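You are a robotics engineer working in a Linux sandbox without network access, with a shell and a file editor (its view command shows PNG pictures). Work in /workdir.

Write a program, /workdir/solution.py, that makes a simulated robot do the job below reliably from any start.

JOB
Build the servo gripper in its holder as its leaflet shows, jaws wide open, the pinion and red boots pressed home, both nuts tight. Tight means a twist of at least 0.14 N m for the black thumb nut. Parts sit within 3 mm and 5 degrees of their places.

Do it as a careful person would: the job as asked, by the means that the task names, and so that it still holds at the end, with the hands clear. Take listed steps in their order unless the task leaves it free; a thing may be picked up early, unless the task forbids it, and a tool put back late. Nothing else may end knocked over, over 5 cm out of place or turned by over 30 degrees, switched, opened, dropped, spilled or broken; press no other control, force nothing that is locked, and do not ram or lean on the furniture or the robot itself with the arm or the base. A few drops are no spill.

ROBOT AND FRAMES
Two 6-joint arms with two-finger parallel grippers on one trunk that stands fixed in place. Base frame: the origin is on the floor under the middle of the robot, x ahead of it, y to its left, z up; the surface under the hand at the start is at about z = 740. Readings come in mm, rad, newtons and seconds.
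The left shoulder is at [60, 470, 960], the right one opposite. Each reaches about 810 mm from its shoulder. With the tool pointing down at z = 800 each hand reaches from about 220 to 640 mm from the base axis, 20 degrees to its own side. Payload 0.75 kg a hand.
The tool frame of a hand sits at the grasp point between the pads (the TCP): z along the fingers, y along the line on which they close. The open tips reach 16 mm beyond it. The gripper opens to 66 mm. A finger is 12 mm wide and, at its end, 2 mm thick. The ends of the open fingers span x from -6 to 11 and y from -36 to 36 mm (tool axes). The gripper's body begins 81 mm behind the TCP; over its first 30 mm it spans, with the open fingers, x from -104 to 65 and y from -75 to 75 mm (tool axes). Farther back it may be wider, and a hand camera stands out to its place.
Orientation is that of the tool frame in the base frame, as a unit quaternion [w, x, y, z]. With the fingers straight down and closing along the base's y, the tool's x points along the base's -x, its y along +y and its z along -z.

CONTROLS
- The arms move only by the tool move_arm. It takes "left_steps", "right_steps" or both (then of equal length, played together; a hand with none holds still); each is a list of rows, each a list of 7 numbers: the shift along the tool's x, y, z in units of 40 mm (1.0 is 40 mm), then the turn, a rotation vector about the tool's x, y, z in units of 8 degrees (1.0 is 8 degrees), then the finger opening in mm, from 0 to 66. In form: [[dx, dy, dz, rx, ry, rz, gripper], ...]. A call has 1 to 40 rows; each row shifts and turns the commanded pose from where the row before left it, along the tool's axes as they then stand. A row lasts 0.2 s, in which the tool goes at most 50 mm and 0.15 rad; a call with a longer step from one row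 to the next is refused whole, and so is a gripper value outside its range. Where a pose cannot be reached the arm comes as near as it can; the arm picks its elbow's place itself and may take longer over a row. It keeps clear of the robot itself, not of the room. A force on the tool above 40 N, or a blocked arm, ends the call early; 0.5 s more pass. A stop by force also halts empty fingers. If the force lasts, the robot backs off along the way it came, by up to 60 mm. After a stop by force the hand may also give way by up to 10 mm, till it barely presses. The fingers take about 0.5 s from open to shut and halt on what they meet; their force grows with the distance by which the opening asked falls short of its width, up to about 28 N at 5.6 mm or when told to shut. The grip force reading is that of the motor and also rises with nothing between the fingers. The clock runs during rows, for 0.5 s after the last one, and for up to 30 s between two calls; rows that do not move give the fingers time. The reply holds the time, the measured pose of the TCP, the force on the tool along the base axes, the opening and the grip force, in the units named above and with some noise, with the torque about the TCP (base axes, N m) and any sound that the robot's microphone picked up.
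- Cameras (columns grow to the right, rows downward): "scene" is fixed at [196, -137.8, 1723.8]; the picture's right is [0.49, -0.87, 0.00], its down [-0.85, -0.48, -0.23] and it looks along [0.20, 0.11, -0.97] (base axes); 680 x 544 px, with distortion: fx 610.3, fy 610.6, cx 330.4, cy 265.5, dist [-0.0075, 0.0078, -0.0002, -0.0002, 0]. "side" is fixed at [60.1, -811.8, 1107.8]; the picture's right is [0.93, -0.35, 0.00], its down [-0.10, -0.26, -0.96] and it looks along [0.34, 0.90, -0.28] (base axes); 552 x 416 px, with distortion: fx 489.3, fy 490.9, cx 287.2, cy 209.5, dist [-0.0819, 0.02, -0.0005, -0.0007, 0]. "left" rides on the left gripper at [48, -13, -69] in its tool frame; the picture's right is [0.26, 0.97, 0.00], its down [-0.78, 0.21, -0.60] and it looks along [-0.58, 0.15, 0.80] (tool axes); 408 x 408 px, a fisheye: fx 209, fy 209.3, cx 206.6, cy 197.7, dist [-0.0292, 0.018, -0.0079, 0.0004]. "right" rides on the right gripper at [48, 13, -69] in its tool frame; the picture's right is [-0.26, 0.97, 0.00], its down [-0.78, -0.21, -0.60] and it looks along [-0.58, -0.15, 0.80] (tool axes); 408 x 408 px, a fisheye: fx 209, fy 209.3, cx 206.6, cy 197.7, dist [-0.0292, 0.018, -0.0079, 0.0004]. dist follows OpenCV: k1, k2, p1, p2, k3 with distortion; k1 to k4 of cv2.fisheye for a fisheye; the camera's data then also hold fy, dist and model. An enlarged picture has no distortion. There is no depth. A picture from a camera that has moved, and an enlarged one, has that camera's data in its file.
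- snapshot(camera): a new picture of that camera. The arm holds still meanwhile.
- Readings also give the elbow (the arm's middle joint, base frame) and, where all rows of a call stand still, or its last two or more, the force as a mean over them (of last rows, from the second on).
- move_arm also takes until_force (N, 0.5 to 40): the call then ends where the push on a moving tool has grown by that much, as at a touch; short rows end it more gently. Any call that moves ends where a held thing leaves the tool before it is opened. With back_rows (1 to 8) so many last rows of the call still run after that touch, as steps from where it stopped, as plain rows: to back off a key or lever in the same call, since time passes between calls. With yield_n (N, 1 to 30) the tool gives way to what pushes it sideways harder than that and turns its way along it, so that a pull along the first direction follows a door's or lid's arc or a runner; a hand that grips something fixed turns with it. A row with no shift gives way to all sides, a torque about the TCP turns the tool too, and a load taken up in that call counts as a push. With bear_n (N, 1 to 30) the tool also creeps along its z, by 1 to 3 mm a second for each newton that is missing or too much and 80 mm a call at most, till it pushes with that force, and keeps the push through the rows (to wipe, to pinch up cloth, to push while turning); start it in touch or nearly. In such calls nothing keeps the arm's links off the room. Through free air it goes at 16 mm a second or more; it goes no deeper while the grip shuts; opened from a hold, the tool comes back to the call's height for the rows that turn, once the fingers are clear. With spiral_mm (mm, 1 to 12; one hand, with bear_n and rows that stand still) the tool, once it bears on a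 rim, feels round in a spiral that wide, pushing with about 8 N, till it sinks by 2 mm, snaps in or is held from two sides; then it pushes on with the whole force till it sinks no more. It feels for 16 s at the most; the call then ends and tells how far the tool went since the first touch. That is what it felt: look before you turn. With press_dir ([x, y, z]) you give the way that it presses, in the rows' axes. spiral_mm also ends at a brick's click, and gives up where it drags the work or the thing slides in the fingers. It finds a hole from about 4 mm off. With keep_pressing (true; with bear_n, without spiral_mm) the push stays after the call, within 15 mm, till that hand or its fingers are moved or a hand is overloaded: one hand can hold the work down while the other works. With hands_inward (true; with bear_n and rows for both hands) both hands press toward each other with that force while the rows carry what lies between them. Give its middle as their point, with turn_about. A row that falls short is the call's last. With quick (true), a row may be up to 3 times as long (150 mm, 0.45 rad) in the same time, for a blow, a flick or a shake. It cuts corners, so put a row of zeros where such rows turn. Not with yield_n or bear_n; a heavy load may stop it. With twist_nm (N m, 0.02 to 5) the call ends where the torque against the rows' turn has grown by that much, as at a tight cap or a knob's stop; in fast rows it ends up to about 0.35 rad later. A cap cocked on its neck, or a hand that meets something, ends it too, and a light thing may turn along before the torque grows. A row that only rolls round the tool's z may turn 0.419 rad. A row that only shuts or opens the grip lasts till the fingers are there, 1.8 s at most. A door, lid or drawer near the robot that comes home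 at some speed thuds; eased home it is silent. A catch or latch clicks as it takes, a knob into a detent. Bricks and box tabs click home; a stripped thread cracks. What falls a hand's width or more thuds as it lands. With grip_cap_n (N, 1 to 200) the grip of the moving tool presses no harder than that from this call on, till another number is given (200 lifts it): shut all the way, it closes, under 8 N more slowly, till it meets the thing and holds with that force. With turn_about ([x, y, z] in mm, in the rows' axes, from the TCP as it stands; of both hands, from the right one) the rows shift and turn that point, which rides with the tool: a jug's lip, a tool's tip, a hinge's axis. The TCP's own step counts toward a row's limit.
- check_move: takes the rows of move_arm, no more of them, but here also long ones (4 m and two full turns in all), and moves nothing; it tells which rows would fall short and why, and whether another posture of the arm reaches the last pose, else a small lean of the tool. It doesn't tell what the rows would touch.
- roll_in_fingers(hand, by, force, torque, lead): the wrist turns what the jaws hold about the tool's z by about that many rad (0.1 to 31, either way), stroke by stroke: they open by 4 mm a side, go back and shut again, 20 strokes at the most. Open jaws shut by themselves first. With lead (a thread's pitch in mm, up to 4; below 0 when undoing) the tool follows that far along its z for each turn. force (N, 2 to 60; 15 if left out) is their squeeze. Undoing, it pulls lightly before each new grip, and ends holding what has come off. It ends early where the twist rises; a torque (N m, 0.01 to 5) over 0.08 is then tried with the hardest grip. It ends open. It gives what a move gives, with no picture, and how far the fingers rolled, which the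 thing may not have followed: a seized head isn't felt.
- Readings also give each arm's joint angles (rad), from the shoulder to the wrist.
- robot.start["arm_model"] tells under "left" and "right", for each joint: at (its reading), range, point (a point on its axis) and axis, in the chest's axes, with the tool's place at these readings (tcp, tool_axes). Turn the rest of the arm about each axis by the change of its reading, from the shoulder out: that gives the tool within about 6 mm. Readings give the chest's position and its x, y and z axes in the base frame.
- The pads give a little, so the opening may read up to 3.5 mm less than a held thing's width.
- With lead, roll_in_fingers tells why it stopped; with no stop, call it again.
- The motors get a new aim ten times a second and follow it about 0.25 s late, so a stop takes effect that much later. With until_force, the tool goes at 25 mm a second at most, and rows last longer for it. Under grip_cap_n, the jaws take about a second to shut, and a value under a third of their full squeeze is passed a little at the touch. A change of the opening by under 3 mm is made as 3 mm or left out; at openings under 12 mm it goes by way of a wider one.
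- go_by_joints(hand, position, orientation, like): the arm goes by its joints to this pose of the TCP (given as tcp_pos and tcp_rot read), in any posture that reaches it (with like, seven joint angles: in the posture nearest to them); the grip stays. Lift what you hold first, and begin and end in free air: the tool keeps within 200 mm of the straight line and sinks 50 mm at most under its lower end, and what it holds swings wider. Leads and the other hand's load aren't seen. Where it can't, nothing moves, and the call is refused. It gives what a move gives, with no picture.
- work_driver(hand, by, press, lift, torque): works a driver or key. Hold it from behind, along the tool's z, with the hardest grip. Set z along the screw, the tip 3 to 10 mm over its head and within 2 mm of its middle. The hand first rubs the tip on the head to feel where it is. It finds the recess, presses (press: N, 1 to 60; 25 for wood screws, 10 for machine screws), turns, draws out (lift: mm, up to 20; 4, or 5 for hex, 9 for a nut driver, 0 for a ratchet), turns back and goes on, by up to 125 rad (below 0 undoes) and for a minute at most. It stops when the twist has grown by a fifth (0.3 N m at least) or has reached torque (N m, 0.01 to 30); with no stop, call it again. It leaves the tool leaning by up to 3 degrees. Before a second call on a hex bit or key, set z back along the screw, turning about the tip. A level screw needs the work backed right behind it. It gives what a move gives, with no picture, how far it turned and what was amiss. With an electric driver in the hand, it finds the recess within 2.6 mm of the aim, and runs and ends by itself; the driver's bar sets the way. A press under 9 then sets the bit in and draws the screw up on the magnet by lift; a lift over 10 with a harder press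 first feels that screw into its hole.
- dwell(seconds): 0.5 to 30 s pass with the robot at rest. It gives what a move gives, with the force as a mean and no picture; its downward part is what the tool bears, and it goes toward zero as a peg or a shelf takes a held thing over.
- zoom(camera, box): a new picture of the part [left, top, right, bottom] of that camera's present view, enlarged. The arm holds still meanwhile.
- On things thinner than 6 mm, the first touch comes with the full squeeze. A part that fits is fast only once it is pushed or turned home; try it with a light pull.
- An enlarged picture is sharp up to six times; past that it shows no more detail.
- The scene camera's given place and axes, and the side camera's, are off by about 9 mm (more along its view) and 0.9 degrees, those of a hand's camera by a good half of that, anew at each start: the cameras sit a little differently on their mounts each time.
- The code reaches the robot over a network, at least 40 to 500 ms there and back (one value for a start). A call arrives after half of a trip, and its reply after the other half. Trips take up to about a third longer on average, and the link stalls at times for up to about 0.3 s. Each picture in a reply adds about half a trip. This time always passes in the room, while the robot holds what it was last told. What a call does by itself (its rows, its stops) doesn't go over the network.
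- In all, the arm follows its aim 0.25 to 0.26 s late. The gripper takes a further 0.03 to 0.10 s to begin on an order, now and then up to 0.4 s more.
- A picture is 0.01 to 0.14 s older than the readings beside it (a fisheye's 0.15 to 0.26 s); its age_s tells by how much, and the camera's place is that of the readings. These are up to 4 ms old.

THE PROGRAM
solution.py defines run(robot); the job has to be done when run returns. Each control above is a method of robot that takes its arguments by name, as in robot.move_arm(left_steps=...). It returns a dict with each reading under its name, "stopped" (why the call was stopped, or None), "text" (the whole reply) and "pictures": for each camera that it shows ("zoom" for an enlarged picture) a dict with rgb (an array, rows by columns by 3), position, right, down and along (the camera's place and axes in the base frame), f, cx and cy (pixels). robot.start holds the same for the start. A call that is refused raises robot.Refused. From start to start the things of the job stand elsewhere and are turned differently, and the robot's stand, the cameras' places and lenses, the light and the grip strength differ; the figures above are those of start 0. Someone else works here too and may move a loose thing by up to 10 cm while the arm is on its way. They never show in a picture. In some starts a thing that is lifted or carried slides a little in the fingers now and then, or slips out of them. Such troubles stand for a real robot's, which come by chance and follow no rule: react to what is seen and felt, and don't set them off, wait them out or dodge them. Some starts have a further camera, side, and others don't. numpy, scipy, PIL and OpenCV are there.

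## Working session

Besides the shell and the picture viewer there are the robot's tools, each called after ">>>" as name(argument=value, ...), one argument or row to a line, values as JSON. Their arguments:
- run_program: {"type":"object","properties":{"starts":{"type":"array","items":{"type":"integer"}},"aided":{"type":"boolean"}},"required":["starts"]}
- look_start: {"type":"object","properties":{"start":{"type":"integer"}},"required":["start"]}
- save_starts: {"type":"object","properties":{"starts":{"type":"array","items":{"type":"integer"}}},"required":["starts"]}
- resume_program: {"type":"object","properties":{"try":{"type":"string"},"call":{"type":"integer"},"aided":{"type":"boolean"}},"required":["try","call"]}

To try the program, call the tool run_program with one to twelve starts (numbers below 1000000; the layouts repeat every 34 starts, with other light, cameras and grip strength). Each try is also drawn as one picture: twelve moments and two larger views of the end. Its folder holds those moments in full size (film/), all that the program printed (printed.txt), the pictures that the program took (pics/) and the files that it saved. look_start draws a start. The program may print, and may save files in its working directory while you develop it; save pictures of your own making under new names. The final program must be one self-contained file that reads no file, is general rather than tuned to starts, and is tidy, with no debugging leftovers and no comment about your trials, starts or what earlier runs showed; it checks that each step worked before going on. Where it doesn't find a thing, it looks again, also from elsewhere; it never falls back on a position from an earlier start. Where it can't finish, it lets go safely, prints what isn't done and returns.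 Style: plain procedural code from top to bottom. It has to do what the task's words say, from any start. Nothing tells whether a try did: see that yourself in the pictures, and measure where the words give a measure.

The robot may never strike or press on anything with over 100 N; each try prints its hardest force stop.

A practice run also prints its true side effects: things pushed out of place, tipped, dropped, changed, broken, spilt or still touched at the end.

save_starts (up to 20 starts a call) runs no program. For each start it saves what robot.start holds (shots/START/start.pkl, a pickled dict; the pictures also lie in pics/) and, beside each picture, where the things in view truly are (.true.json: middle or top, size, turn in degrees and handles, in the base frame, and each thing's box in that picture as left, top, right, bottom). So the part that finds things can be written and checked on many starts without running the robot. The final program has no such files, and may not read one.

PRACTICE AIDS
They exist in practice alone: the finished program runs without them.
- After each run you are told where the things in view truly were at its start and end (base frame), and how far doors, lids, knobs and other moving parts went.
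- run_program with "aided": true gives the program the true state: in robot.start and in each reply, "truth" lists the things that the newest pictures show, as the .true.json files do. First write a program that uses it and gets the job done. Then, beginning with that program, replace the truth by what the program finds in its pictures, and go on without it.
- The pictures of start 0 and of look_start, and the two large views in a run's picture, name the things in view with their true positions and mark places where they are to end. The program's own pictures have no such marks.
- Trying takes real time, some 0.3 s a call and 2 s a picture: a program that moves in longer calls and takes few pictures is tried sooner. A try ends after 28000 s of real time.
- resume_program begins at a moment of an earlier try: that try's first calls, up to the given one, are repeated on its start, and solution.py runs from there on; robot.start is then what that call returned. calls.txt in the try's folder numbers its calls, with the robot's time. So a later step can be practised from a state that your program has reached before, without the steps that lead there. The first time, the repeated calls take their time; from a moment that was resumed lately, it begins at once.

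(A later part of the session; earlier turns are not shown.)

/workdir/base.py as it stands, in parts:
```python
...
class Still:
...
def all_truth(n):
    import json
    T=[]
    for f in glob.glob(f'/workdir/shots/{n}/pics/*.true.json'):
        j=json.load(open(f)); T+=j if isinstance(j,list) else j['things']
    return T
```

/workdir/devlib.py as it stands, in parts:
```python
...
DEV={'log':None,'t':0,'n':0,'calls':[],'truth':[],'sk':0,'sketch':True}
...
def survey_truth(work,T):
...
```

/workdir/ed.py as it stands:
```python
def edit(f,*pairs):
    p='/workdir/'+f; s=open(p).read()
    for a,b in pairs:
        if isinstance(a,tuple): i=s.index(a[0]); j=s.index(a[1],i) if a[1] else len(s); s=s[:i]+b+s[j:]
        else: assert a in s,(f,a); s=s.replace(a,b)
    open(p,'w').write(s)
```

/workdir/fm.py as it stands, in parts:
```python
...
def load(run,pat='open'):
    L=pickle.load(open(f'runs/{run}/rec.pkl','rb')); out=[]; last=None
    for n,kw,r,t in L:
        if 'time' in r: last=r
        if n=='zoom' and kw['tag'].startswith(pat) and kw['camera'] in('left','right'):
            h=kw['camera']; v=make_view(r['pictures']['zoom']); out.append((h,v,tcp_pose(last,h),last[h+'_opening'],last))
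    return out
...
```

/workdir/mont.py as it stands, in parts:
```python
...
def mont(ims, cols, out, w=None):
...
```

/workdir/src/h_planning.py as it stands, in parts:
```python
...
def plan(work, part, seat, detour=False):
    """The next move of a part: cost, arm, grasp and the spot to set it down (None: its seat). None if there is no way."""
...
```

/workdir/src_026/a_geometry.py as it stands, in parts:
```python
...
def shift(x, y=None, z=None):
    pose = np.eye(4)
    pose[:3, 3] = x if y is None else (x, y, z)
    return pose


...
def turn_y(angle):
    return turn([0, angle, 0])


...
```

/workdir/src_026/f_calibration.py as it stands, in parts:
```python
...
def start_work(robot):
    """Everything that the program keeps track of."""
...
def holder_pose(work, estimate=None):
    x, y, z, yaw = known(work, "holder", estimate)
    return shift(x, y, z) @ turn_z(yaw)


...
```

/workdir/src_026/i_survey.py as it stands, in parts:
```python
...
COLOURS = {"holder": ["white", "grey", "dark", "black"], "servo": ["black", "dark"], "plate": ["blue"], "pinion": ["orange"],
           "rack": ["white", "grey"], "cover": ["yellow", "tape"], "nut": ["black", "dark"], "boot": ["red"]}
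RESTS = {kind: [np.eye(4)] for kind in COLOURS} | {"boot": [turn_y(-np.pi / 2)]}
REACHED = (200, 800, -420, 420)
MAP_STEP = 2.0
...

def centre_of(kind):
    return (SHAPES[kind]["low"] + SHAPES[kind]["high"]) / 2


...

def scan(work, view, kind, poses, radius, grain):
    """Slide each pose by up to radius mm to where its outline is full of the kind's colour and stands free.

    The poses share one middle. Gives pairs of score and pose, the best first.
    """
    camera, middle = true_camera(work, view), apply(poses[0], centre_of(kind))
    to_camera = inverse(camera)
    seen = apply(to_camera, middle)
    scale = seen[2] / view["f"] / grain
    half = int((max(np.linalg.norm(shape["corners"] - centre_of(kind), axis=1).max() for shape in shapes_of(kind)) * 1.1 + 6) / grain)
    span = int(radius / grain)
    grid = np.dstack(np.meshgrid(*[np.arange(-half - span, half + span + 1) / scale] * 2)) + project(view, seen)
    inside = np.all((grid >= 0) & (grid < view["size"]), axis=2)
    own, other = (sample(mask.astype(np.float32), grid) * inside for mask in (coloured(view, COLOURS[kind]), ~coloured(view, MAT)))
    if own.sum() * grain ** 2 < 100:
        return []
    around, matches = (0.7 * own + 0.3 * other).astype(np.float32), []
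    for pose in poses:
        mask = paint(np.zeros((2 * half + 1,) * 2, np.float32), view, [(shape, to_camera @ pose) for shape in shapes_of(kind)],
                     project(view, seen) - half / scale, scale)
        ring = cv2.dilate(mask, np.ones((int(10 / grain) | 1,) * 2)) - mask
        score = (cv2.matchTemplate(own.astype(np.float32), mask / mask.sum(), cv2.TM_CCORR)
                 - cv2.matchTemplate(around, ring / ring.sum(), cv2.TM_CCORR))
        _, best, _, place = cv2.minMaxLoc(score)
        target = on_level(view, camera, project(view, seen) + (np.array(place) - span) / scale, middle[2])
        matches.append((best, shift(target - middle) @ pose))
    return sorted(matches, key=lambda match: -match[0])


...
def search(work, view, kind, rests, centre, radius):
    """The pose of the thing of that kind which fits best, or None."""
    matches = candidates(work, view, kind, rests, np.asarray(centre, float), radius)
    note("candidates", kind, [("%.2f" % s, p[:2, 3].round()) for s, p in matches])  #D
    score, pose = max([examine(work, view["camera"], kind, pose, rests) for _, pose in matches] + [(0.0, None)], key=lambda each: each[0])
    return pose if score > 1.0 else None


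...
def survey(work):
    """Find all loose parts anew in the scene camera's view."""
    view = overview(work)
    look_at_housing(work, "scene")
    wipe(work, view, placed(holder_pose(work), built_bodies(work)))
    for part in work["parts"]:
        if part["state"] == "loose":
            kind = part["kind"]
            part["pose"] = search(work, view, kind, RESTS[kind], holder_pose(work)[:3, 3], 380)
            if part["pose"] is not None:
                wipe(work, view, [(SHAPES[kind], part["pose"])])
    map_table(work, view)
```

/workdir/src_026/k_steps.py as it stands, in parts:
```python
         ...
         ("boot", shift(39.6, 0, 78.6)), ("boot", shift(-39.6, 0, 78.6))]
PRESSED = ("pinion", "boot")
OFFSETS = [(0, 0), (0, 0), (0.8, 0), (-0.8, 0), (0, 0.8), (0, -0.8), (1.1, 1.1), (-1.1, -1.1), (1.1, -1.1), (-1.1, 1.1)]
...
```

```bash
cd /workdir && cat devlib.py base.py ed.py fake.py drv_full.py replay.py; ls
```

```text
# development helpers, exec'd into the program's namespace
import pickle,os,json,sys,traceback,time as _time
DEV={'log':None,'t':0,'n':0,'calls':[],'truth':[],'sk':0,'sketch':True}
UNKNOWNS['side']=slice(52,52)
_known=known
def known(work,name,estimate=None): return np.zeros(6) if name=='side' else _known(work,name,estimate)
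np.set_printoptions(suppress=True,linewidth=200,precision=2)
NAMES={'gripper housing':'holder','guide plate':'plate','gripper cover':'cover','gripper servo':'servo','rack jaw':'rack','pinion':'pinion','black thumb nut':'nut','finger boot':'boot'}
def note(*a):
    import re
    s=re.sub(r'\[ ','[',re.sub(' +',' ',' '.join(str(x) for x in a)))
    print('%d %.0f %s'%(DEV['n'],DEV['t'],s),file=DEV['log'] or sys.stdout,flush=True)
def six(T):
    x=to_six(T); x[3:]/=DEG; return x.round(1)
def describe(g):
    T=g['pose']; return 'at %s z %s x %s'%(apply(T,TIP).round(),T[:3,2].round(2),T[:3,0].round(2))
def true_pose(n,ce,yaw):
    T=shift(ce[0],ce[1],740)@turn_z(yaw*DEG)
    if n=='rack': T=T@shift(25.5,-6.4,0)
    if n=='boot': T=T@shift(0,0,9.4)@turn_y(-np.pi/2)@shift(0,0,-12)
    return T
def draw(view,bodies,screens=(),scale=1,col=(255,255,0),im=None):
    if im is None: im=cv2.resize((255*(view['rgb'][...,::-1]/255)**.7).astype(np.uint8),None,fx=scale,fy=scale,interpolation=cv2.INTER_CUBIC)
    e=seen_edges(view,bodies,screens,most=1000) if bodies else []
    if len(e):
        px,n=edge_pixels(view,e)
        for u in px: cv2.circle(im,tuple(int(x) for x in np.round(((u+.5)*scale-.5)*16)),9,col,-1,cv2.LINE_AA,4)
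    return im
def sketch(view,tag,bodies=(),screens=()):
    if not DEV['sketch']: return
    os.makedirs('dbg',exist_ok=True); im=draw(view,bodies,screens,1.25); DEV['sk']+=1
    cv2.putText(im,'%d %s'%(DEV['n'],tag),(3,14),0,.5,(255,255,255),1); cv2.imwrite('dbg/%04d_%03d_%s.jpg'%(DEV['n'],DEV['sk']%1000,tag.replace(' ','_')),im)
def truth(kind):
    return [(t['centre'],t['yaw'],t['tilt'],t['foot_top_z']) for t in DEV['truth'] if NAMES.get(t['name'])==kind]
def peek(work,tag,point=None,size=45):
    """pictures for my own eyes"""
    p=apply(holder_pose(work),[0,0,65]) if point is None else point
    for cam in('side',):
        if cam in work['lenses']: sketch(take_view(work,cam,p+size*np.vstack([np.eye(3),-np.eye(3)]),0),'peek '+tag)
class Recorder:
    def __init__(s,robot): s.r=robot; s.start=robot.start; s.Refused=robot.Refused; DEV['truth']=robot.start.get('truth',[]); DEV['log']=open('log.txt','w'); DEV['calls'].append(('start',{},s.slim(robot.start)))
    def slim(s,r): return dict(r,pictures={k:{a:b for a,b in p.items() if a!='rgb'} for k,p in (r.get('pictures') or {}).items()})
    def __getattr__(s,name):
        def call(**kw):
            r=getattr(s.r,name)(**kw); DEV['n']+=1; DEV['t']=r.get('time',DEV['t']); DEV['truth']=r.get('truth',DEV['truth'])
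            DEV['calls'].append((name,kw,s.slim(r))); DEV['last']=r
            extra=[l for l in r['text'].split('\n') if not l.startswith(('stops so far','left_','right_','chest','time','left joints','right joints'))] if 'time' in r else []
            if extra: note('TEXT',' / '.join(extra)[:260])
            return r
        return call
def checkpoint(work,tag):
    note('CHECKPOINT',tag,'cpu %.0f'%_time.process_time()); work['time']=DEV['t']; pickle.dump({k:v for k,v in work.items() if k!='robot'},open('state_%d.pkl'%DEV['n'],'wb'))
def dev_run(robot,body):
    rec=Recorder(robot)
    try: body(rec)
    except Exception: note(traceback.format_exc()); raise
    finally: note('END cpu %.0f'%_time.process_time()); pickle.dump(DEV['calls'],open('rec.pkl','wb'))
def survey_truth(work,T):
    t=[t for t in T if t['name']=='gripper housing'][0]
    work['estimate'][:4]=[*t['centre'][:2],740,t['yaw']*DEG]; work['doubt'][:4,:4]=np.diag([16,16,4,.0005])
    seen=set()
    for t in T:
        k=NAMES.get(t['name']); key=(k,tuple(t['centre']))
        if k and k!='holder' and key not in seen: seen.add(key); work['parts'].append(dict(kind=k,state='loose',pose=true_pose(k,t['centre'],t['yaw'])))
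    hx,hy=work['estimate'][:2]
    a=np.array([[hx+168,y,740] for y in(hy-260,hy+260)]+[[hx+256,y,z] for y in(hy-260,hy+260) for z in(740,1010)])
    work['fixtures']=[(make_shape([{'corners':a,'edges':segment(a[0],a[1])}]),np.eye(4))]

def check_survey(work,T):
    for p in work['parts']:
        if p['state']!='loose': continue
        if p['pose'] is None: note('SURVEY',p['kind'],'MISSING'); continue
        c=[true_pose(p['kind'],t['centre'],t['yaw']) for t in T if NAMES.get(t['name'])==p['kind']]
        if not c: continue
        m=centre_of(p['kind']); t=min(c,key=lambda t:np.linalg.norm(apply(t,m)-apply(p['pose'],m)))
        note('SURVEY',p['kind'],(apply(p['pose'],m)-apply(t,m)).round(1),round(wrap(yaw_of(p['pose']@inverse(t)),2*np.pi/(1 if p['kind']=='boot' else SYMMETRY[p['kind']]))/DEG,1))

def resumed(robot,folder,n):
    work=pickle.load(open('/workdir/runs/%s/state_%d.pkl'%(folder,n),'rb')); work['robot']=robot; DEV['n']=n; work.setdefault('heard','')
    for a in work['arms'].values(): take_readings(a,robot.start)
    return work
def begin(robot):
    """fresh start, or the checkpoint whose readings match"""
    import glob
    DEV['sketch']=True
    if robot.start['time']>0.5:
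        for f in sorted(glob.glob('/workdir/runs/*/state_*.pkl'),reverse=True):
            w=pickle.load(open(f,'rb'))
            if all(np.abs(np.delete(robot.start[h+'_joint angles'],2)-w['arms'][h]['joints']).max()<.05 for h in HANDS) and f.split('/')[-2].split('_')[1]==os.getcwd().split('_')[-1] and abs(w.get('time',robot.start['time'])-robot.start['time'])<3:
                note('RESUMED',f); return resumed(robot,f.split('/')[-2],int(f.split('_')[-1][:-4]))
        raise Exception('no checkpoint')
    work=start_work(robot)
    work['parts']=[dict(kind=k,state='loose',pose=None) for k,_ in SEATS]
    T=list(robot.start['truth'])
    note('HOLDER',find_holder(work),known(work,'holder'),truth('holder'))
    T+=DEV['truth']
    for a in work['arms'].values(): calibrate(work,a)
    survey(work); check_survey(work,T+DEV['truth'])
    checkpoint(work,'surveyed')
    return work
import os
os.environ.setdefault('OMP_NUM_THREADS','1'); os.environ.setdefault('OPENBLAS_NUM_THREADS','1')
import pickle,sys,glob,re
import numpy as np
for f in sorted(glob.glob('/workdir/src/*.py'))+['/workdir/devlib.py']: exec(compile(open(f).read(),f,'exec'))
from mont import mont
DEV['sketch']=False
class Still:
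    def __init__(s,n): s.start=pickle.load(open(f'/workdir/shots/{n}/start.pkl','rb'))
def all_truth(n):
    import json
    T=[]
    for f in glob.glob(f'/workdir/shots/{n}/pics/*.true.json'):
        j=json.load(open(f)); T+=j if isinstance(j,list) else j['things']
    return T
def edit(f,*pairs):
    p='/workdir/'+f; s=open(p).read()
    for a,b in pairs:
        if isinstance(a,tuple): i=s.index(a[0]); j=s.index(a[1],i) if a[1] else len(s); s=s[:i]+b+s[j:]
        else: assert a in s,(f,a); s=s.replace(a,b)
    open(p,'w').write(s)
# dry run against a kinematic stand-in, to catch slips of the pen before a real try
from base import *
import base,sys
class Fake:
    class Refused(Exception): pass
    def __init__(s,n):
        s.start=Still(n).start; s.T=all_truth(n); s.start['truth']=s.T; w=start_work(s); s.arms=w['arms']; s.t=0; s.lens=w['lenses']
        s.q={h:a['joints'].copy() for h,a in s.arms.items()}; s.cmd={h:tool_pose(a,a['joints']) for h,a in s.arms.items()}; s.g={h:66. for h in HANDS}
    def reply(s):
        r=dict(time=s.t,heard='snap',stopped=None,text='time',truth=s.T,pictures={})
        for h,a in s.arms.items():
            T=tool_pose(a,s.q[h]); v=to_six(T)[3:]; an=np.linalg.norm(v)
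            r.update({h+'_tcp_pos':T[:3,3],h+'_tcp_rot':[np.cos(an/2),*(unit(v)*np.sin(an/2))],h+'_joint angles':np.insert(s.q[h],2,0),h+'_opening':s.g[h],h+'_wrist_force':[0,0,0],h+'_torque':[0,0,0],h+'_grasp_force':0})
        return r
    def move_arm(s,**kw):
        for h,a in s.arms.items():
            for row in kw.get(h+'_steps',[]):
                st=np.array(row[:6])*[40,40,40,8*DEG,8*DEG,8*DEG]
                assert np.linalg.norm(st[:3])<=50 and (np.linalg.norm(st[3:])<=.15 or np.linalg.norm(st[3:5])<1e-6),st
                s.cmd[h]=s.cmd[h]@from_six(st); q=joints_for(a,s.cmd[h]); s.t+=.2
                if q is None: print('UNREACHABLE'); continue
                q=s.q[h]+wrap(q-s.q[h]); 
                if np.any(q<a['limits'][:,0]) or np.any(q>a['limits'][:,1]): print('LIMIT',q)
                d=q-s.q[h]; s.q[h]=s.q[h]+np.sign(d)*np.maximum(abs(d)-FRICTION_BAND,0)
                s.g[h]=max(row[6],getattr(s,'width',0))
        s.t+=.7; return s.reply()
    def snapshot(s,**kw): return s.reply()
    dwell=snapshot
    def zoom(s,camera,box):
        T=tool_pose(s.arms[camera],s.q[camera])@s.arms[camera]['mount'] if camera in HANDS else s.lens[camera]['pose']
        assert box[2]>box[0] and box[3]>box[1]
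        return dict(text='',pictures={'zoom':dict(rgb=np.zeros((408,408,3),np.uint8),position=T[:3,3],right=T[:3,0],down=T[:3,1],along=T[:3,2],f=200,cx=204,cy=204)})
if __name__=='__main__':
    import solution
    F=Fake(int(sys.argv[1]))
    base.locate=lambda *a,**k: dict(motion=np.eye(4),six=np.zeros(6),found=1,count=100,information=np.eye(6))
    base.sketch=lambda *a,**k: None
    base.find_holder=lambda w: survey_truth(dict(w,parts=[]),F.T) or True
    def sv(w):
        W=dict(w,parts=[]); survey_truth(W,F.T); w['fixtures']=W['fixtures']; w['mat room']=np.full((300,420),50.)
        for p in w['parts']:
            q=[q for q in W['parts'] if q['kind']==p['kind']][0]; W['parts']=[x for x in W['parts'] if x is not q]
            if p['state']=='loose' and p['pose'] is None: p['pose']=q['pose']
    base.survey=sv; solution.survey=sv; solution.find_holder=base.find_holder
    op=base.pick_up
    def pk(work,arm,part,grasp): F.width=grasp['width']-1; return op(work,arm,part,grasp)
    base.pick_up=pk
    os.makedirs('/tmp/fake',exist_ok=True); os.chdir('/tmp/fake'); solution.run(F)
import sys; sys.path.insert(0,'/workdir')
from base import *
import base
def run(robot): dev_run(robot,body)
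def body(robot):
    work=base.begin(robot)
    done=sum(p['state']=='built' for p in work['parts'])
    for kind,seat in SEATS[done:]:
        for attempt in range(3):
            try: ok=build_in(work,kind,seat); break
            except Slipped:
                ok=False; give_up_hold(work); survey(work); note('SLIPPED',kind,truth(kind))
                T=[t for t in truth(kind) if t[2]>5 and t[3][0]<745]
                if T and kind!='boot':
                    p=np.array(T[0][0]); sketch(take_view(work,'scene',p+50*np.vstack([np.eye(3),-np.eye(3)]),0),'fallen')
                    if kind!='cover': break
        note('STEP',kind,ok,truth(kind),truth('holder'))
        checkpoint(work,'done '+kind)
        if not ok: return
    for a in work['arms'].values(): park(work,a)
# feeds a recorded try's replies and pictures back to the code, to work on the estimator offline
from base import *
import base,json
from PIL import Image
class Replay:
    class Refused(Exception): pass
    def __init__(s,run):
        s.calls=pickle.load(open(f'/workdir/runs/{run}/rec.pkl','rb')); s.dir=f'/workdir/runs/{run}/pics'
        s.zooms=sorted(glob.glob(s.dir+'/*_zoom.png')); s.i=0; s.z=0
        s.start=s.calls[0][2]
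        for k,p in s.start['pictures'].items(): p['rgb']=np.array(Image.open(f'{s.dir}/000_{k}.png').convert('RGB'))
    def __getattr__(s,name):
        def call(**kw):
            s.i+=1; n,k,r=s.calls[s.i]
            assert n==name,(s.i,n,name)
            if n=='zoom': r['pictures']['zoom']['rgb']=np.array(Image.open(s.zooms[s.z]).convert('RGB')); s.z+=1
            return r
        return call
__pycache__
base.py
dev0.py
devlib.py
drv_full.py
ed.py
exp_nut.py
fake.py
fm.py
kin0.py
lay.py
lay2.py
lg.sh
lib0.py
meas.py
mont.py
pics
plot.py
pm.py
rec.py
rect.py
replay.py
runs
shots
show.py
solution.py
src
src_026
start0
t1.py
t10.py
t11.py
t12.py
t13.py
t14.py
t15.py
t16.py
t17.py
t18.py
t19.py
t2.py
t20.py
t21.py
t22.py
t23.py
t24.py
t25.py
t26.py
t27.py
t28.py
t29.py
t3.py
t30.py
t31.py
t4.py
t5.py
t6.py
t7.py
t8.py
t9.py
v
```

View /workdir/start0/pics/000_scene.png

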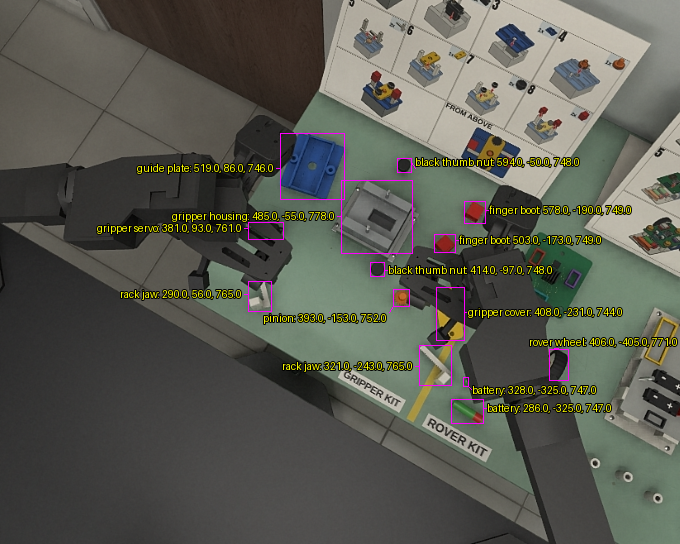

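```bash
cd /workdir && cat t24.py t25.py t26.py mont.py; ls runs | tail -30; nproc; ls runs/026_start14 runs/026_start14/film; ls shots/5 shots/5/pics; python -c "
import json;print(json.dumps(json.load(open('shots/5/pics/000_scene.true.json')))[:1500])"
```

```text
from base import *
def diag(work,part,pose,gap,to_build):
    bodies=obstacles(work,but=part); kind=part['kind']; R=[]
    for arm in work['arms'].values():
        for g in grasps_for(kind,to_build):
            for k in range(SYMMETRY[kind]):
                P=pose@turn_z(2*np.pi*k/SYMMETRY[kind])@g['pose']
                reach=np.linalg.norm(P[:3,3]-P[:3,2]*HAND_LENGTH-arm['shoulder'])
                if reach>604 or P[2,2]>-.2: continue
                q=joints_for(arm,P); room=(np.minimum(q-arm['limits'][:,0],arm['limits'][:,1]-q)/LIMIT_MARGINS).min()*.16
                hand,fing=apply(P,HAND_POINTS),apply(P,finger_points(g['width']+2*gap))
                ot=hand[:,2].min()-740; ft=fing[:,2].min()-740
                if ot<0: continue
                hr=clearance(bodies+[(SHAPES[kind],pose)],swept(hand,(0,30)),25); fr=clearance(bodies,swept(fing,(0,10,25)),5); ow=clearance([(SHAPES[kind],pose)],swept(fing,(0,10,25)),2)
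                v=max(reach-598,0)+max(12-ot,0)+max(9-hr,0)+3*max(.9-fr,0)+3*max(1.2-ow,0)+3*max(.5-ft,0)+50*max(.16-room,0)+50*max(.25-q[4],0)+20*max(abs(q[3])-1.8,0)
                R.append((v,arm['hand'],'reach %.0f table %.0f ftab %.1f hand %.0f fing %.1f own %.1f room %.2f q4 %.2f q5 %.2f lean %.0f w %.0f'%(reach,ot,ft,hr,fr,ow,room,q[3],q[4],np.arccos(-P[2,2])/DEG,g['width'])))
    R.sort(key=lambda r:r[0])
    for r in R[:2]: print('     %.1f'%r[0],*r[1:])
    if not R: print('     nothing in reach')
DEV['log']=open('/dev/null','w')
for n in map(int,sys.argv[1:]):
    T=all_truth(n)
    work=start_work(Still(n)); survey_truth(work,T); print('start',n,work['estimate'][:2])
    for p in work["parts"]:
        if not holds_at(work,p,p["pose"],APPROACH_GAP,False): print("  AT FIRST",p["kind"]); diag(work,p,p["pose"],APPROACH_GAP,False)
    for kind,seat in SEATS:
        c=[p for p in work['parts'] if p['kind']==kind and p['state']=='loose']; p=c[0]
        if not holds_at(work,p,holder_pose(work)@seat,RELEASE_GAP,True): print('  SEAT',kind); diag(work,p,holder_pose(work)@seat,RELEASE_GAP,True)
        if not holds_at(work,p,p['pose'],APPROACH_GAP,False): print('  PART',kind,middle_of(p).round()); diag(work,p,p['pose'],APPROACH_GAP,False)
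        p.update(state='built',seat=seat)
import pickle,sys
C=pickle.load(open(f'runs/{sys.argv[1]}/rec.pkl','rb'))
name=sys.argv[2]
last=None
for i,(n,kw,r) in enumerate(C):
    if int(sys.argv[3])<=i<=int(sys.argv[4]):
        T=[(t['centre'],t['yaw'],t['tilt'],t['foot_top_z']) for t in r.get('truth',[]) if name in t['name']]
        if T and T!=last: print(i,n,T); last=T
# replay a run up to a call, then poke
from replay import *
import base,solution,sys
class Stop(Exception): pass
def replay_to(run,n,hook=None):
    R=Replay(run); W={}
    os.makedirs('/tmp/rp',exist_ok=True); os.chdir('/tmp/rp')
    base.sketch=lambda *a,**k:None
    sw=base.start_work
    def s(robot): W['w']=sw(robot); return W['w']
    base.start_work=s
    tv=base.take_view
    def t(work,*a,**k):
        v=tv(work,*a,**k)
        if hook: hook(work,v,DEV['n'])
        if DEV['n']>=n: W['v']=v; raise Stop
        return v
    base.take_view=t
    try: solution.run(R)
    except Stop: pass
    base.take_view=tv; base.start_work=sw
    return W['w'],W['v']
if __name__=='__main__':
    import copy
    keep={}
    def hook(w,v,n):
        if n>=135: keep[n]=(copy.deepcopy({k:x for k,x in w.items() if k!='robot'}),dict(v),list(DEV['truth']))
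    replay_to('026_start0',192,hook)
    pickle.dump(keep,open('/tmp/keep.pkl','wb'))
import sys, cv2, numpy as np
def mont(ims, cols, out, w=None):
    ims=[cv2.imread(i) if isinstance(i,str) else i for i in ims]
    if w: ims=[cv2.resize(i,(w,int(round(i.shape[0]*w/i.shape[1]))),interpolation=cv2.INTER_AREA if w<i.shape[1] else cv2.INTER_CUBIC) for i in ims]
    H=max(i.shape[0] for i in ims); W=max(i.shape[1] for i in ims)
    rows=(len(ims)+cols-1)//cols
    o=np.zeros((rows*H,cols*W,3),np.uint8)
    for k,i in enumerate(ims):
        o[k//cols*H:k//cols*H+i.shape[0],k%cols*W:k%cols*W+i.shape[1]]=i
    cv2.imwrite(out,o)
if __name__=='__main__':
    mont(sys.argv[4:],int(sys.argv[2]),sys.argv[1],int(sys.argv[3]))
014_start8
015_start0
015_start1
015_start14
015_start17
015_start3
015_start9
016_start0
016_start14
017_start0
017_start14
017_start3
018_start3
019_start3
020_start3
021_start3
022_start3
023_start3
023_start6
024_start3
025_start0
025_start14
025_start3
025_start9
026_start0
026_start1
026_start14
026_start3
026_start9
027_start1
2
runs/026_start14:
calls.txt
dbg
film
film.png
log.txt
pics
printed.txt
rec.pkl
solution.py
state_162.pkl
state_306.pkl
state_341.pkl
state_433.pkl
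state_467.pkl
state_51.pkl
state_612.pkl
state_756.pkl
state_872.pkl
state_90.pkl

runs/026_start14/film:
00_0s.png
01_45s.png
02_103s.png
03_152s.png
04_212s.png
05_293s.png
06_450s.png
07_620s.png
08_766s.png
09_902s.png
10_1113s.png
11_1259s.png
shots/5:
pics
start.pkl

shots/5/pics:
000_left.json
000_left.png
000_left.true.json
000_right.json
000_right.png
000_right.true.json
000_scene.json
000_scene.png
000_scene.true.json
000_side.json
000_side.png
000_side.true.json
{"time_s": 0.0, "things": [{"name": "gripper servo", "centre": [515.0, -15.0, 761.0], "size": [54.0, 20.0, 42.0], "yaw": -161.0, "tilt": 0, "foot_top_z": [740.0, 782.0], "box": [373, 178, 393, 205]}, {"name": "guide plate", "centre": [530.0, 284.0, 746.0], "size": [100.0, 84.0, 12.0], "yaw": 174.0, "tilt": 0, "foot_top_z": [740.0, 752.0], "box": [210, 171, 239, 220]}, {"name": "gripper cover", "centre": [424.0, 45.0, 744.0], "size": [36.0, 84.0, 8.0], "yaw": -82.0, "tilt": 0, "foot_top_z": [740.0, 748.0], "box": [343, 219, 368, 263]}, {"name": "rack jaw", "centre": [378.0, 118.0, 765.0], "size": [62.0, 28.0, 50.0], "yaw": 25.0, "tilt": 0, "foot_top_z": [740.0, 790.0], "box": [308, 246, 325, 284]}, {"name": "rack jaw", "centre": [295.0, 140.0, 765.0], "size": [62.0, 28.0, 50.0], "yaw": 83.0, "tilt": 0, "foot_top_z": [740.0, 790.0], "box": [294, 299, 328, 318]}, {"name": "pinion", "centre": [391.0, -44.0, 752.0], "size": [23.0, 23.0, 25.0], "yaw": 114.0, "tilt": 0, "foot_top_z": [740.0, 765.0], "box": [396, 247, 409, 261]}, {"name": "finger boot", "centre": [335.0, 5.0, 749.0], "size": [19.0, 23.0, 24.0], "yaw": 18.0, "tilt": 90, "foot_top_z": [740.0, 759.0], "box": [372, 276, 387, 292]}, {"name": "black thumb nut", "centre": [577.0, 54.0, 748.0], "size": [22.0, 22.0, 16.0], "yaw": -40.0, "tilt": 0, "foot_top_z":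 [740.0, 756.0], "box": [340, 160, 351, 172]}, {"name": "finger boot", "centre": [513.0, 43.0, 749.0], "size": [19.0, 23.0, 24.0], "yaw": 4.0, "tilt": 90, "foot_top_z":
```

```bash
cd /workdir && python - <<'E'
from ed import edit
edit('src/i_survey.py',('RESTS = {kind: [np.eye(4)] for kind in COLOURS} | {"boot": [turn_y(-np.pi / 2)]}\n',''),
 (('def centre_of(kind):','def scan('),''),
 ('search(work, view, kind, RESTS[kind], holder','search(work, view, kind, RESTS[kind][:1], holder'))
edit('src/k_steps.py',('PRESSED = (','ENTRY = {"servo": 25.5, "plate": 28, "pinion": 4.5, "rack": 9, "cover": 16, "nut": 8, "boot": 20.5}\nPRESSED = ('))
edit('devlib.py',("state='loose',pose=true_pose","state='loose',failed=[],pose=true_pose"),("state='loose',pose=None)","state='loose',failed=[],pose=None)"))
E
cat t8.py | head -40; ls runs/*/state_*.pkl | awk -F/ '{print $2}' | sort -u | tr '\n' ' '; ls runs/*/dbg/map* | head -50
```

```text
from base import *
import time
HOLD={1:None}
for n in map(int,sys.argv[1:]):
    T=all_truth(n)
    if not any(t['name']=='gripper housing' for t in T): continue
    work=start_work(Still(n)); survey_truth(work,T); print('start',n,work['estimate'][:2],len(work['parts']))
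    work['mat room']=np.zeros((300,420)); work['mat room'][40:260,120:380]=60
    for kind,seat in SEATS:
        c=[p for p in work['parts'] if p['kind']==kind and p['state']=='loose']
        if not c: work['parts'].append(dict(kind=kind,state='built',seat=seat)); continue
        t=time.time(); r=plan(work,c[0],holder_pose(work)@seat); 
        if r is None: print('  NONE',kind,c[0]['pose'][:2,3])
        if time.time()-t>6: print('   slow %.1f'%(time.time()-t))
        c[0].update(state='built',seat=seat)
009_start14 009_start2 009_start8 013_start14 013_start2 013_start8 014_start14 014_start2 014_start8 015_start0 015_start1 015_start14 015_start17 015_start3 015_start9 017_start0 017_start14 017_start3 018_start3 019_start3 021_start3 022_start3 025_start0 025_start14 025_start3 025_start9 026_start0 026_start1 026_start14 026_start3 026_start9 runs/015_start0/dbg/map_69.png
runs/015_start1/dbg/map_69.png
runs/015_start14/dbg/map_68.png
runs/015_start17/dbg/map_72.png
runs/015_start3/dbg/map_70.png
runs/015_start9/dbg/map_69.png
runs/017_start0/dbg/map_49.png
runs/017_start14/dbg/map_52.png
runs/017_start3/dbg/map_52.png
runs/025_start0/dbg/map_49.png
runs/025_start14/dbg/map_52.png
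runs/025_start3/dbg/map_52.png
runs/025_start9/dbg/map_50.png
runs/026_start0/dbg/map_49.png
runs/026_start1/dbg/map_224.png
runs/026_start1/dbg/map_247.png
runs/026_start1/dbg/map_270.png
runs/026_start1/dbg/map_293.png
runs/026_start1/dbg/map_316.png
runs/026_start1/dbg/map_339.png
runs/026_start1/dbg/map_361.png
runs/026_start1/dbg/map_52.png
runs/026_start14/dbg/map_117.png
runs/026_start14/dbg/map_51.png
runs/026_start14/dbg/map_773.png
runs/026_start14/dbg/map_789.png
runs/026_start14/dbg/map_805.png
runs/026_start14/dbg/map_822.png
runs/026_start14/dbg/map_839.png
runs/026_start14/dbg/map_856.png
runs/026_start14/dbg/map_872.png
runs/026_start3/dbg/map_102.png
runs/026_start3/dbg/map_120.png
runs/026_start3/dbg/map_138.png
runs/026_start3/dbg/map_156.png
runs/026_start3/dbg/map_174.png
runs/026_start3/dbg/map_192.png
runs/026_start3/dbg/map_210.png
runs/026_start3/dbg/map_228.png
runs/026_start3/dbg/map_52.png
runs/026_start9/dbg/map_49.png
runs/026_start9/dbg/map_77.png
```

```bash
cd /workdir && cat > t32.py <<'E'
from base import *
ims=[]
for r in ['015_start0','015_start1','015_start14','015_start17','015_start3','015_start9']:
    f=sorted(glob.glob(f'runs/{r}/state_*.pkl'),key=lambda s:int(s.split('_')[-1][:-4]))[0]
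    w=pickle.load(open(f,'rb')); m=w['mat room']; h=w['estimate'][:2]
    a=np.argwhere(m>20)*2+[200,-420]
    print(r,h.round(),a.min(0)-h.round(),a.max(0)-h.round())
    ims.append(cv2.cvtColor(np.uint8(np.minimum(m*4,255))[::-1,::-1],cv2.COLOR_GRAY2BGR))
mont(ims,3,'v/a.png')
E
python t32.py
```

```text
Traceback (most recent call last):
  File "/workdir/t32.py", line 5, in <module>
    w=pickle.load(open(f,'rb')); m=w['mat room']; h=w['estimate'][:2]
                                   ~^^^^^^^^^^^^
KeyError: 'mat room'
```

View /workdir/v/a.png

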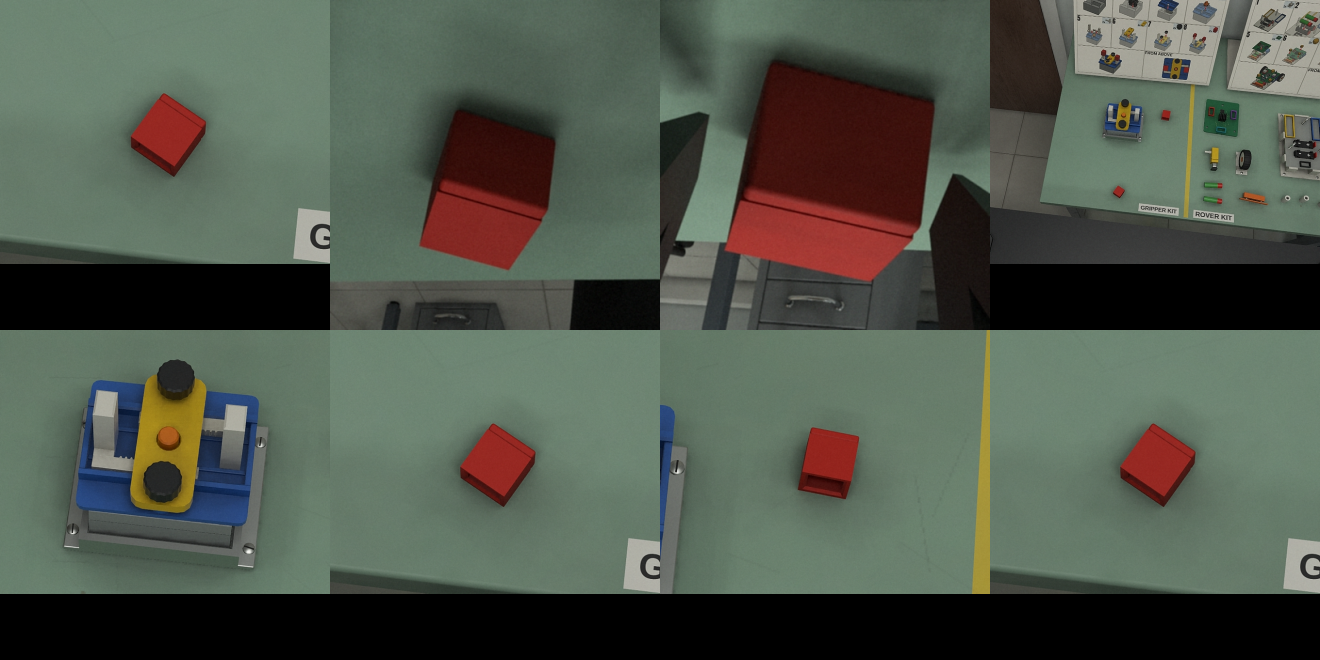

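```bash
cd /workdir && cat > t32.py <<'E'
from base import *
ims=[]
for r in ['026_start0','026_start1','026_start14','026_start3','026_start9']:
    f=sorted(glob.glob(f'runs/{r}/state_*.pkl'),key=lambda s:int(s.split('_')[-1][:-4]))[0]
    w=pickle.load(open(f,'rb')); m=w['mat room']; h=w['estimate'][:2]
    a=np.argwhere(m>20)*2+[200,-420]
    print(r,h.round(),a.min(0)-h.round(),a.max(0)-h.round())
    ims.append(cv2.cvtColor(np.uint8(np.minimum(m*4,255))[::-1,::-1],cv2.COLOR_GRAY2BGR))
mont(ims,3,'v/a.png')
E
python t32.py
```

```text
026_start0 [487. -55.] [-241. -345.] [291. 185.]
026_start1 [482.  -5.] [-246. -395.] [256. 187.]
026_start14 [486. 107.] [-246. -507.] [250. 187.]
026_start3 [532.  99.] [-240. -499.] [192. 185.]
026_start9 [488. -55.] [-244. -345.] [290. 187.]
```

View /workdir/v/a.png

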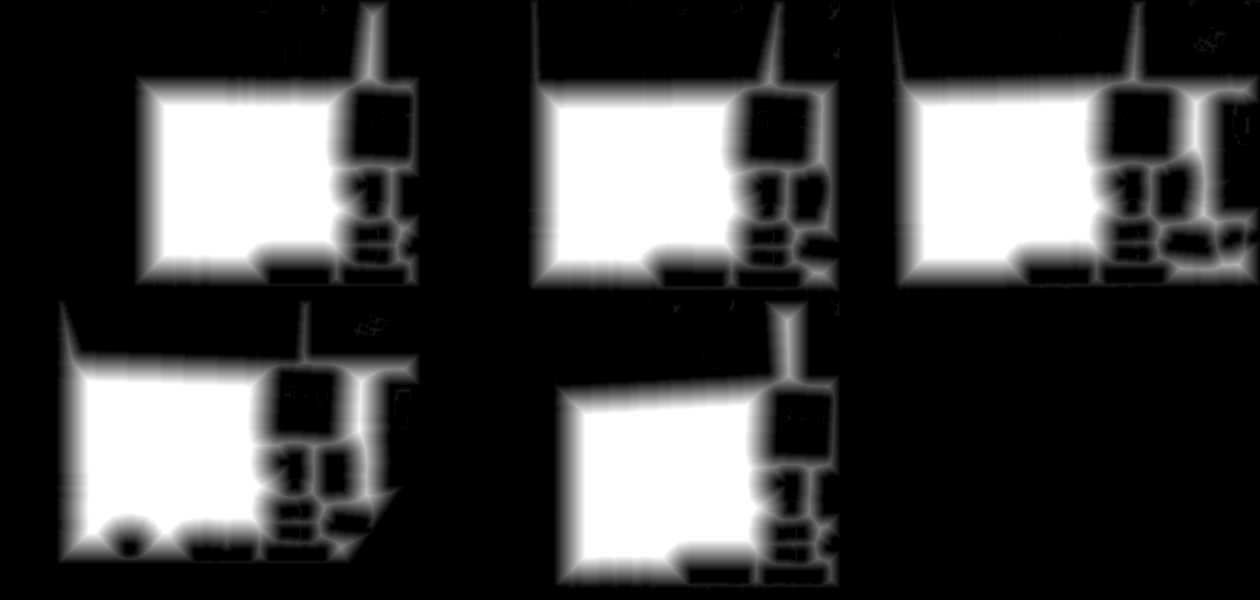

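```bash
cd /workdir && cat > t33.py <<'E'
from base import *
import time
W=pickle.load(open('runs/026_start14/state_51.pkl','rb'))
def setup(n):
    T=all_truth(n)
    work=start_work(Still(n)); survey_truth(work,T)
    d=work['estimate'][:2]-W['estimate'][:2]
    work['mat room']=cv2.warpAffine(W['mat room'],np.float32([[1,0,d[1]/2],[0,1,d[0]/2]]),W['mat room'].shape[::-1])
    work['fixtures']=[(s,shift(*d,0)@p) for s,p in W['fixtures']]
    return work
if __name__=='__main__':
  DEV['log']=open('/dev/null','w')
  for n in map(int,sys.argv[1:]):
    work=setup(n); out=[]; t0=time.time()
    for kind,seat in SEATS:
        c=[p for p in work['parts'] if p['kind']==kind and p['state']=='loose']
        if not c: work['parts'].append(dict(kind=kind,state='built',seat=seat)); out.append(kind+':-'); continue
        s=kind+':'
        for it in range(5):
            P=[(plan(work,p,holder_pose(work)@seat),p) for p in c]; P=[x for x in P if x[0]]
            if not P: s+='NONE'; p=c[0]; break
            r,p=min(P,key=lambda x:x[0][0]); s+='%s%.0f%s'%(r[1]['hand'][0].upper(),r[0],r[2]['use'][0] if r[2]['use']!='build' else '')
            if r[3] is None: break
            p['pose']=r[3]; s+='>'
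        out.append(s); p.update(state='built',seat=seat)
    print(n,work['estimate'][:2],' '.join(out),'%.0fs'%(time.time()-t0),flush=True)
E
(python t33.py 0 1 2 3 4 5 6 7 8 9 > /tmp/a.txt 2>&1 &) ; python t33.py 10 11 12 13 14 15 16 17 18 19 > /tmp/b.txt 2>&1; sleep 20; cat /tmp/a.txt /tmp/b.txt
```

```text
0 [485. -55.] servo:R4 plate:L3 pinion:R0 rack:R0 rack:R0 cover:R1 nut:R0 nut:R5 boot:R4 boot:R7m>R2 16s
Traceback (most recent call last):
  File "/workdir/t33.py", line 14, in <module>
    work=setup(n); out=[]; t0=time.time()
  File "/workdir/t33.py", line 6, in setup
    work=start_work(Still(n)); survey_truth(work,T)
                               ~~~~~~~~~~~~^^^^^^^^
  File "/workdir/devlib.py", line 59, in survey_truth
    t=[t for t in T if t['name']=='gripper housing'][0]
      ~~~~~~~~~~~~~~~~~~~~~~~~~~~~~~~~~~~~~~~~~~~~~~^^^
IndexError: list index out of range
10 [485.  45.] servo:R7>L2 plate:L1 pinion:L0 rack:L1 rack:L0 cover:L5 nut:L0 nut:R2 boot:L2 boot:R3 14s
11 [485.  45.] servo:R6 plate:L1 pinion:R1 rack:L1 rack:L0 cover:L3 nut:L0 nut:L0 boot:R2 boot:L8m>L2 17s
Traceback (most recent call last):
  File "/workdir/t33.py", line 14, in <module>
    work=setup(n); out=[]; t0=time.time()
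  File "/workdir/t33.py", line 6, in setup
    work=start_work(Still(n)); survey_truth(work,T)
                               ~~~~~~~~~~~~^^^^^^^^
  File "/workdir/devlib.py", line 59, in survey_truth
    t=[t for t in T if t['name']=='gripper housing'][0]
      ~~~~~~~~~~~~~~~~~~~~~~~~~~~~~~~~~~~~~~~~~~~~~~^^^
IndexError: list index out of range
```

```bash
cd /workdir && grep -H -B4 "SLIPPED" runs/*/log.txt | cut -c1-260 | head -70
```

```text
runs/026_start3/log.txt-102 119  try boot 0.90 0.27 0.35 [406.1 168.7 123.4]
runs/026_start3/log.txt-102 119  try boot 0.90 0.29 0.16 [429.9 165.6 -5.9]
runs/026_start3/log.txt-102 119  try boot 0.74 0.10 0.09 [414. 177.8 85.5]
runs/026_start3/log.txt-102 119 fixtures [(array([629., -380., 742.]), array([151., 207., 85.])), (array([535., -245., 742.]), array([118., 106., 85.])), (array([444., -182., 742.]), array([44., 20., 38.])), (array([430., -406., 742.]), array([198., 44., 64.])
runs/026_start3/log.txt:102 119 SLIPPED servo [([535.0, 85.0, 769.0], -90.0, 0, [748.0, 790.0])]
--
runs/026_start9/log.txt-77 116  try boot 0.89 0.28 0.38 [342.2 -32.8 105.7]
runs/026_start9/log.txt-77 116  try boot 0.89 0.30 0.19 [361.2 -47.4 -29.4]
runs/026_start9/log.txt-77 116  try boot 0.75 0.10 0.08 [353.3 -28.2 63.7]
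runs/026_start9/log.txt-77 116 fixtures [(array([635., -403., 740.]), array([120., 78., 56.])), (array([489., -399., 740.]), array([119., 107., 85.])), (array([400., -334., 740.]), array([46., 20., 38.])), (array([378., -330., 740.]), array([18., 12., 20.])), 
runs/026_start9/log.txt:77 116 SLIPPED servo [([515.0, -158.0, 765.0], -142.0, 14, [738.0, 793.0])]
```

```bash
cd /workdir && grep -H "left the tool\|thud" runs/*/log.txt | cut -c1-260 | head -40; sed -n 1,200p runs/026_start14/log.txt | cut -c1-170 | sed -n 60,130p
```

```text
runs/022_start3/log.txt:391 491 TEXT stopped in row 2 (left hand): the held thing left the tool; the commanded pose is now the measured one
runs/025_start3/log.txt:61 93 TEXT stopped in row 5 (left hand): the held thing left the tool; the commanded pose is now the measured one
runs/025_start9/log.txt:336 478 TEXT stopped in row 7 (right hand): the held thing left the tool; the commanded pose is now the measured one
runs/026_start14/log.txt:753 1057 TEXT stopped in row 1 (left hand): the held thing left the tool; the commanded pose is now the measured one
runs/026_start3/log.txt:82 114 TEXT stopped in row 2 (left hand): the held thing left the tool; the commanded pose is now the measured one
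40 70  try rack 0.91 0.61 0.69 [283.4 249. -157.5]
40 70  try rack 0.41 0.10 0.09 [284.6 250.9 172.5]
40 70  try rack 0.41 0.12 0.16 [281.6 246.9 -127.5]
40 70  try rack 0.30 0.08 0.06 [289.3 259.5 142.5]
40 70  try rack 0.27 0.08 0.09 [283.7 240.7 -97.5]
41 70  try rack 0.44 0.18 0.04 [236. -204.6 -90. ]
41 70  try rack 0.29 0.05 0.08 [239.9 -206.1 -60. ]
41 70  try rack 0.27 0.14 0.02 [255.9 -164.7 90. ]
41 70  try rack 0.26 0.04 0.08 [241.3 -174.1 150. ]
41 70  try rack 0.20 0.05 0.04 [246.1 -148.2 120. ]
41 70 candidates rack [('0.66', array([398., 245.])), ('0.48', array([238., -204.])), ('0.46', array([236., -63.]))]
42 70  try rack 0.92 0.63 0.62 [401.4 242.6 67.5]
42 70  try rack 0.47 0.10 0.12 [401.5 242.2 37.5]
42 70  try rack 0.43 0.12 0.09 [355. 212. -112.5]
42 70  try rack 0.35 0.10 0.15 [399.2 242.6 97.5]
42 70  try rack 0.27 0.05 0.09 [380.1 238.6 157.5]
43 70  try rack 0.44 0.18 0.05 [236. -204.6 -90. ]
43 70  try rack 0.29 0.05 0.09 [240.6 -205.3 -60. ]
43 70  try rack 0.27 0.15 0.04 [255.9 -164.7 90. ]
43 70  try rack 0.26 0.03 0.08 [241.3 -174.1 150. ]
43 70  try rack 0.20 0.05 0.05 [246.1 -148.2 120. ]
44 70  try rack 0.45 0.21 0.17 [234.5 -61.2 -90. ]
44 70  try rack 0.33 0.17 0.02 [254.7 -17.7 90. ]
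44 70  try rack 0.31 0.06 0.08 [240.5 -61.4 -60. ]
44 70  try rack 0.23 0.05 0.12 [239.2 -32.4 150. ]
44 70  try rack 0.21 0.06 0.04 [245.5 -17.8 120. ]
44 70 candidates cover [('0.90', array([317., -31.]))]
45 70  try cover 0.90 0.84 0.93 [316.2 -32.4 120. ]
45 70  try cover 0.42 0.15 0.51 [315.9 -30. 90. ]
45 70  try cover 0.39 0.08 0.19 [318.1 -33.8 150. ]
45 70  try cover 0.28 0.02 0.06 [329.3 -16.8 60. ]
45 70  try cover 0.22 0.02 0.02 [329.3 -16.8 30. ]
45 70 candidates nut [('0.80', array([405., -47.])), ('0.75', array([304., 195.]))]
46 70  try nut 0.95 0.60 0.66 [404.8 -48.5 0. ]
47 70  try nut 0.92 0.61 0.74 [304. 193.9 0. ]
47 70 candidates nut [('0.80', array([405., -47.]))]
48 70  try nut 0.95 0.61 0.68 [404.8 -48.5 0. ]
48 70 candidates boot [('0.76', array([268., 99.])), ('0.72', array([521., -12.]))]
49 70  try boot 0.92 0.62 0.72 [266.8 98.9 110.4]
49 70  try boot 0.92 0.68 0.03 [287.6 86.9 -23.5]
49 70  try boot 0.89 0.51 0.02 [283.2 103.3 46.7]
49 70  try boot 0.89 0.47 0.46 [271.2 82.5 -90.7]
49 70  try boot 0.71 0.09 0.21 [271.2 103.3 90.7]
50 70  try boot 0.91 0.71 0.76 [519.3 -14.2 123.4]
50 70  try boot 0.91 0.68 0.61 [543.1 -17.3 -5.9]
50 70  try boot 0.90 0.57 0.69 [532.7 -3.1 63.7]
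50 70  try boot 0.90 0.46 0.56 [529.5 -26.9 -74.8]
50 70  try boot 0.71 0.08 0.10 [542.3 -11.2 17.7]
50 70 candidates boot [('0.76', array([268., 99.]))]
51 70  try boot 0.92 0.63 0.73 [266.8 98.9 110.4]
51 70  try boot 0.92 0.68 0.02 [287.6 86.9 -23.5]
51 70  try boot 0.89 0.29 0.01 [281.8 104. 52.4]
51 70  try boot 0.89 0.48 0.49 [272.6 81.8 -85.5]
51 70  try boot 0.74 0.13 0.10 [286.7 100.2 29.4]
51 70 fixtures [(array([492., -236., 739.]), array([118., 106., 85.])), (array([404., -178., 739.]), array([46., 22., 38.])), (array([388., -408., 739.]), array([200., 56
51 70 SURVEY servo [0.8 11.2 -1.1] 0.6
51 70 SURVEY plate [-0.5 13.6 -1.1] 0.1
51 70 SURVEY pinion [1.7 13.4 -1.1] 0.4
51 70 SURVEY rack [-0.2 10.3 -1.1] 1.1
51 70 SURVEY rack [-0.9 11.5 -1.1] 1.1
51 70 SURVEY cover [2. 10.9 -1.1] 0.9
51 70 SURVEY nut [0.2 10.8 -1.1] 6.0
51 70 SURVEY nut [2.2 11.4 -1.1] 5.0
51 70 SURVEY boot [2.5 12.5 -1.1] 0.4
51 70 SURVEY boot [1.5 10.7 -1.1] 0.8
51 70 CHECKPOINT surveyed cpu 20
51 70 plan servo seat 2.1 direct 2.1 best 2.1 left at [0. 0. 31.] z [0. 0.09 -1. ] x [-0. 1. 0.09] None
53 85 refine left found 0.63 n 288 surprise 1.1 [-0.2 -0.5 -1.5 0.3 -0.2 -0.2]
53 85 part servo [-0.2 -0.9 0. ] -0.2 z -0.2
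55 88 sink 14 [-0.1 -1.5 1.6] [-0.4 -0.4 -0.1] [-1. 1. 3.]
56 89 sink 5 [-0.1 0.1 1.1] [0. -0.7 -0.1] [-1. 1. 4.]
```

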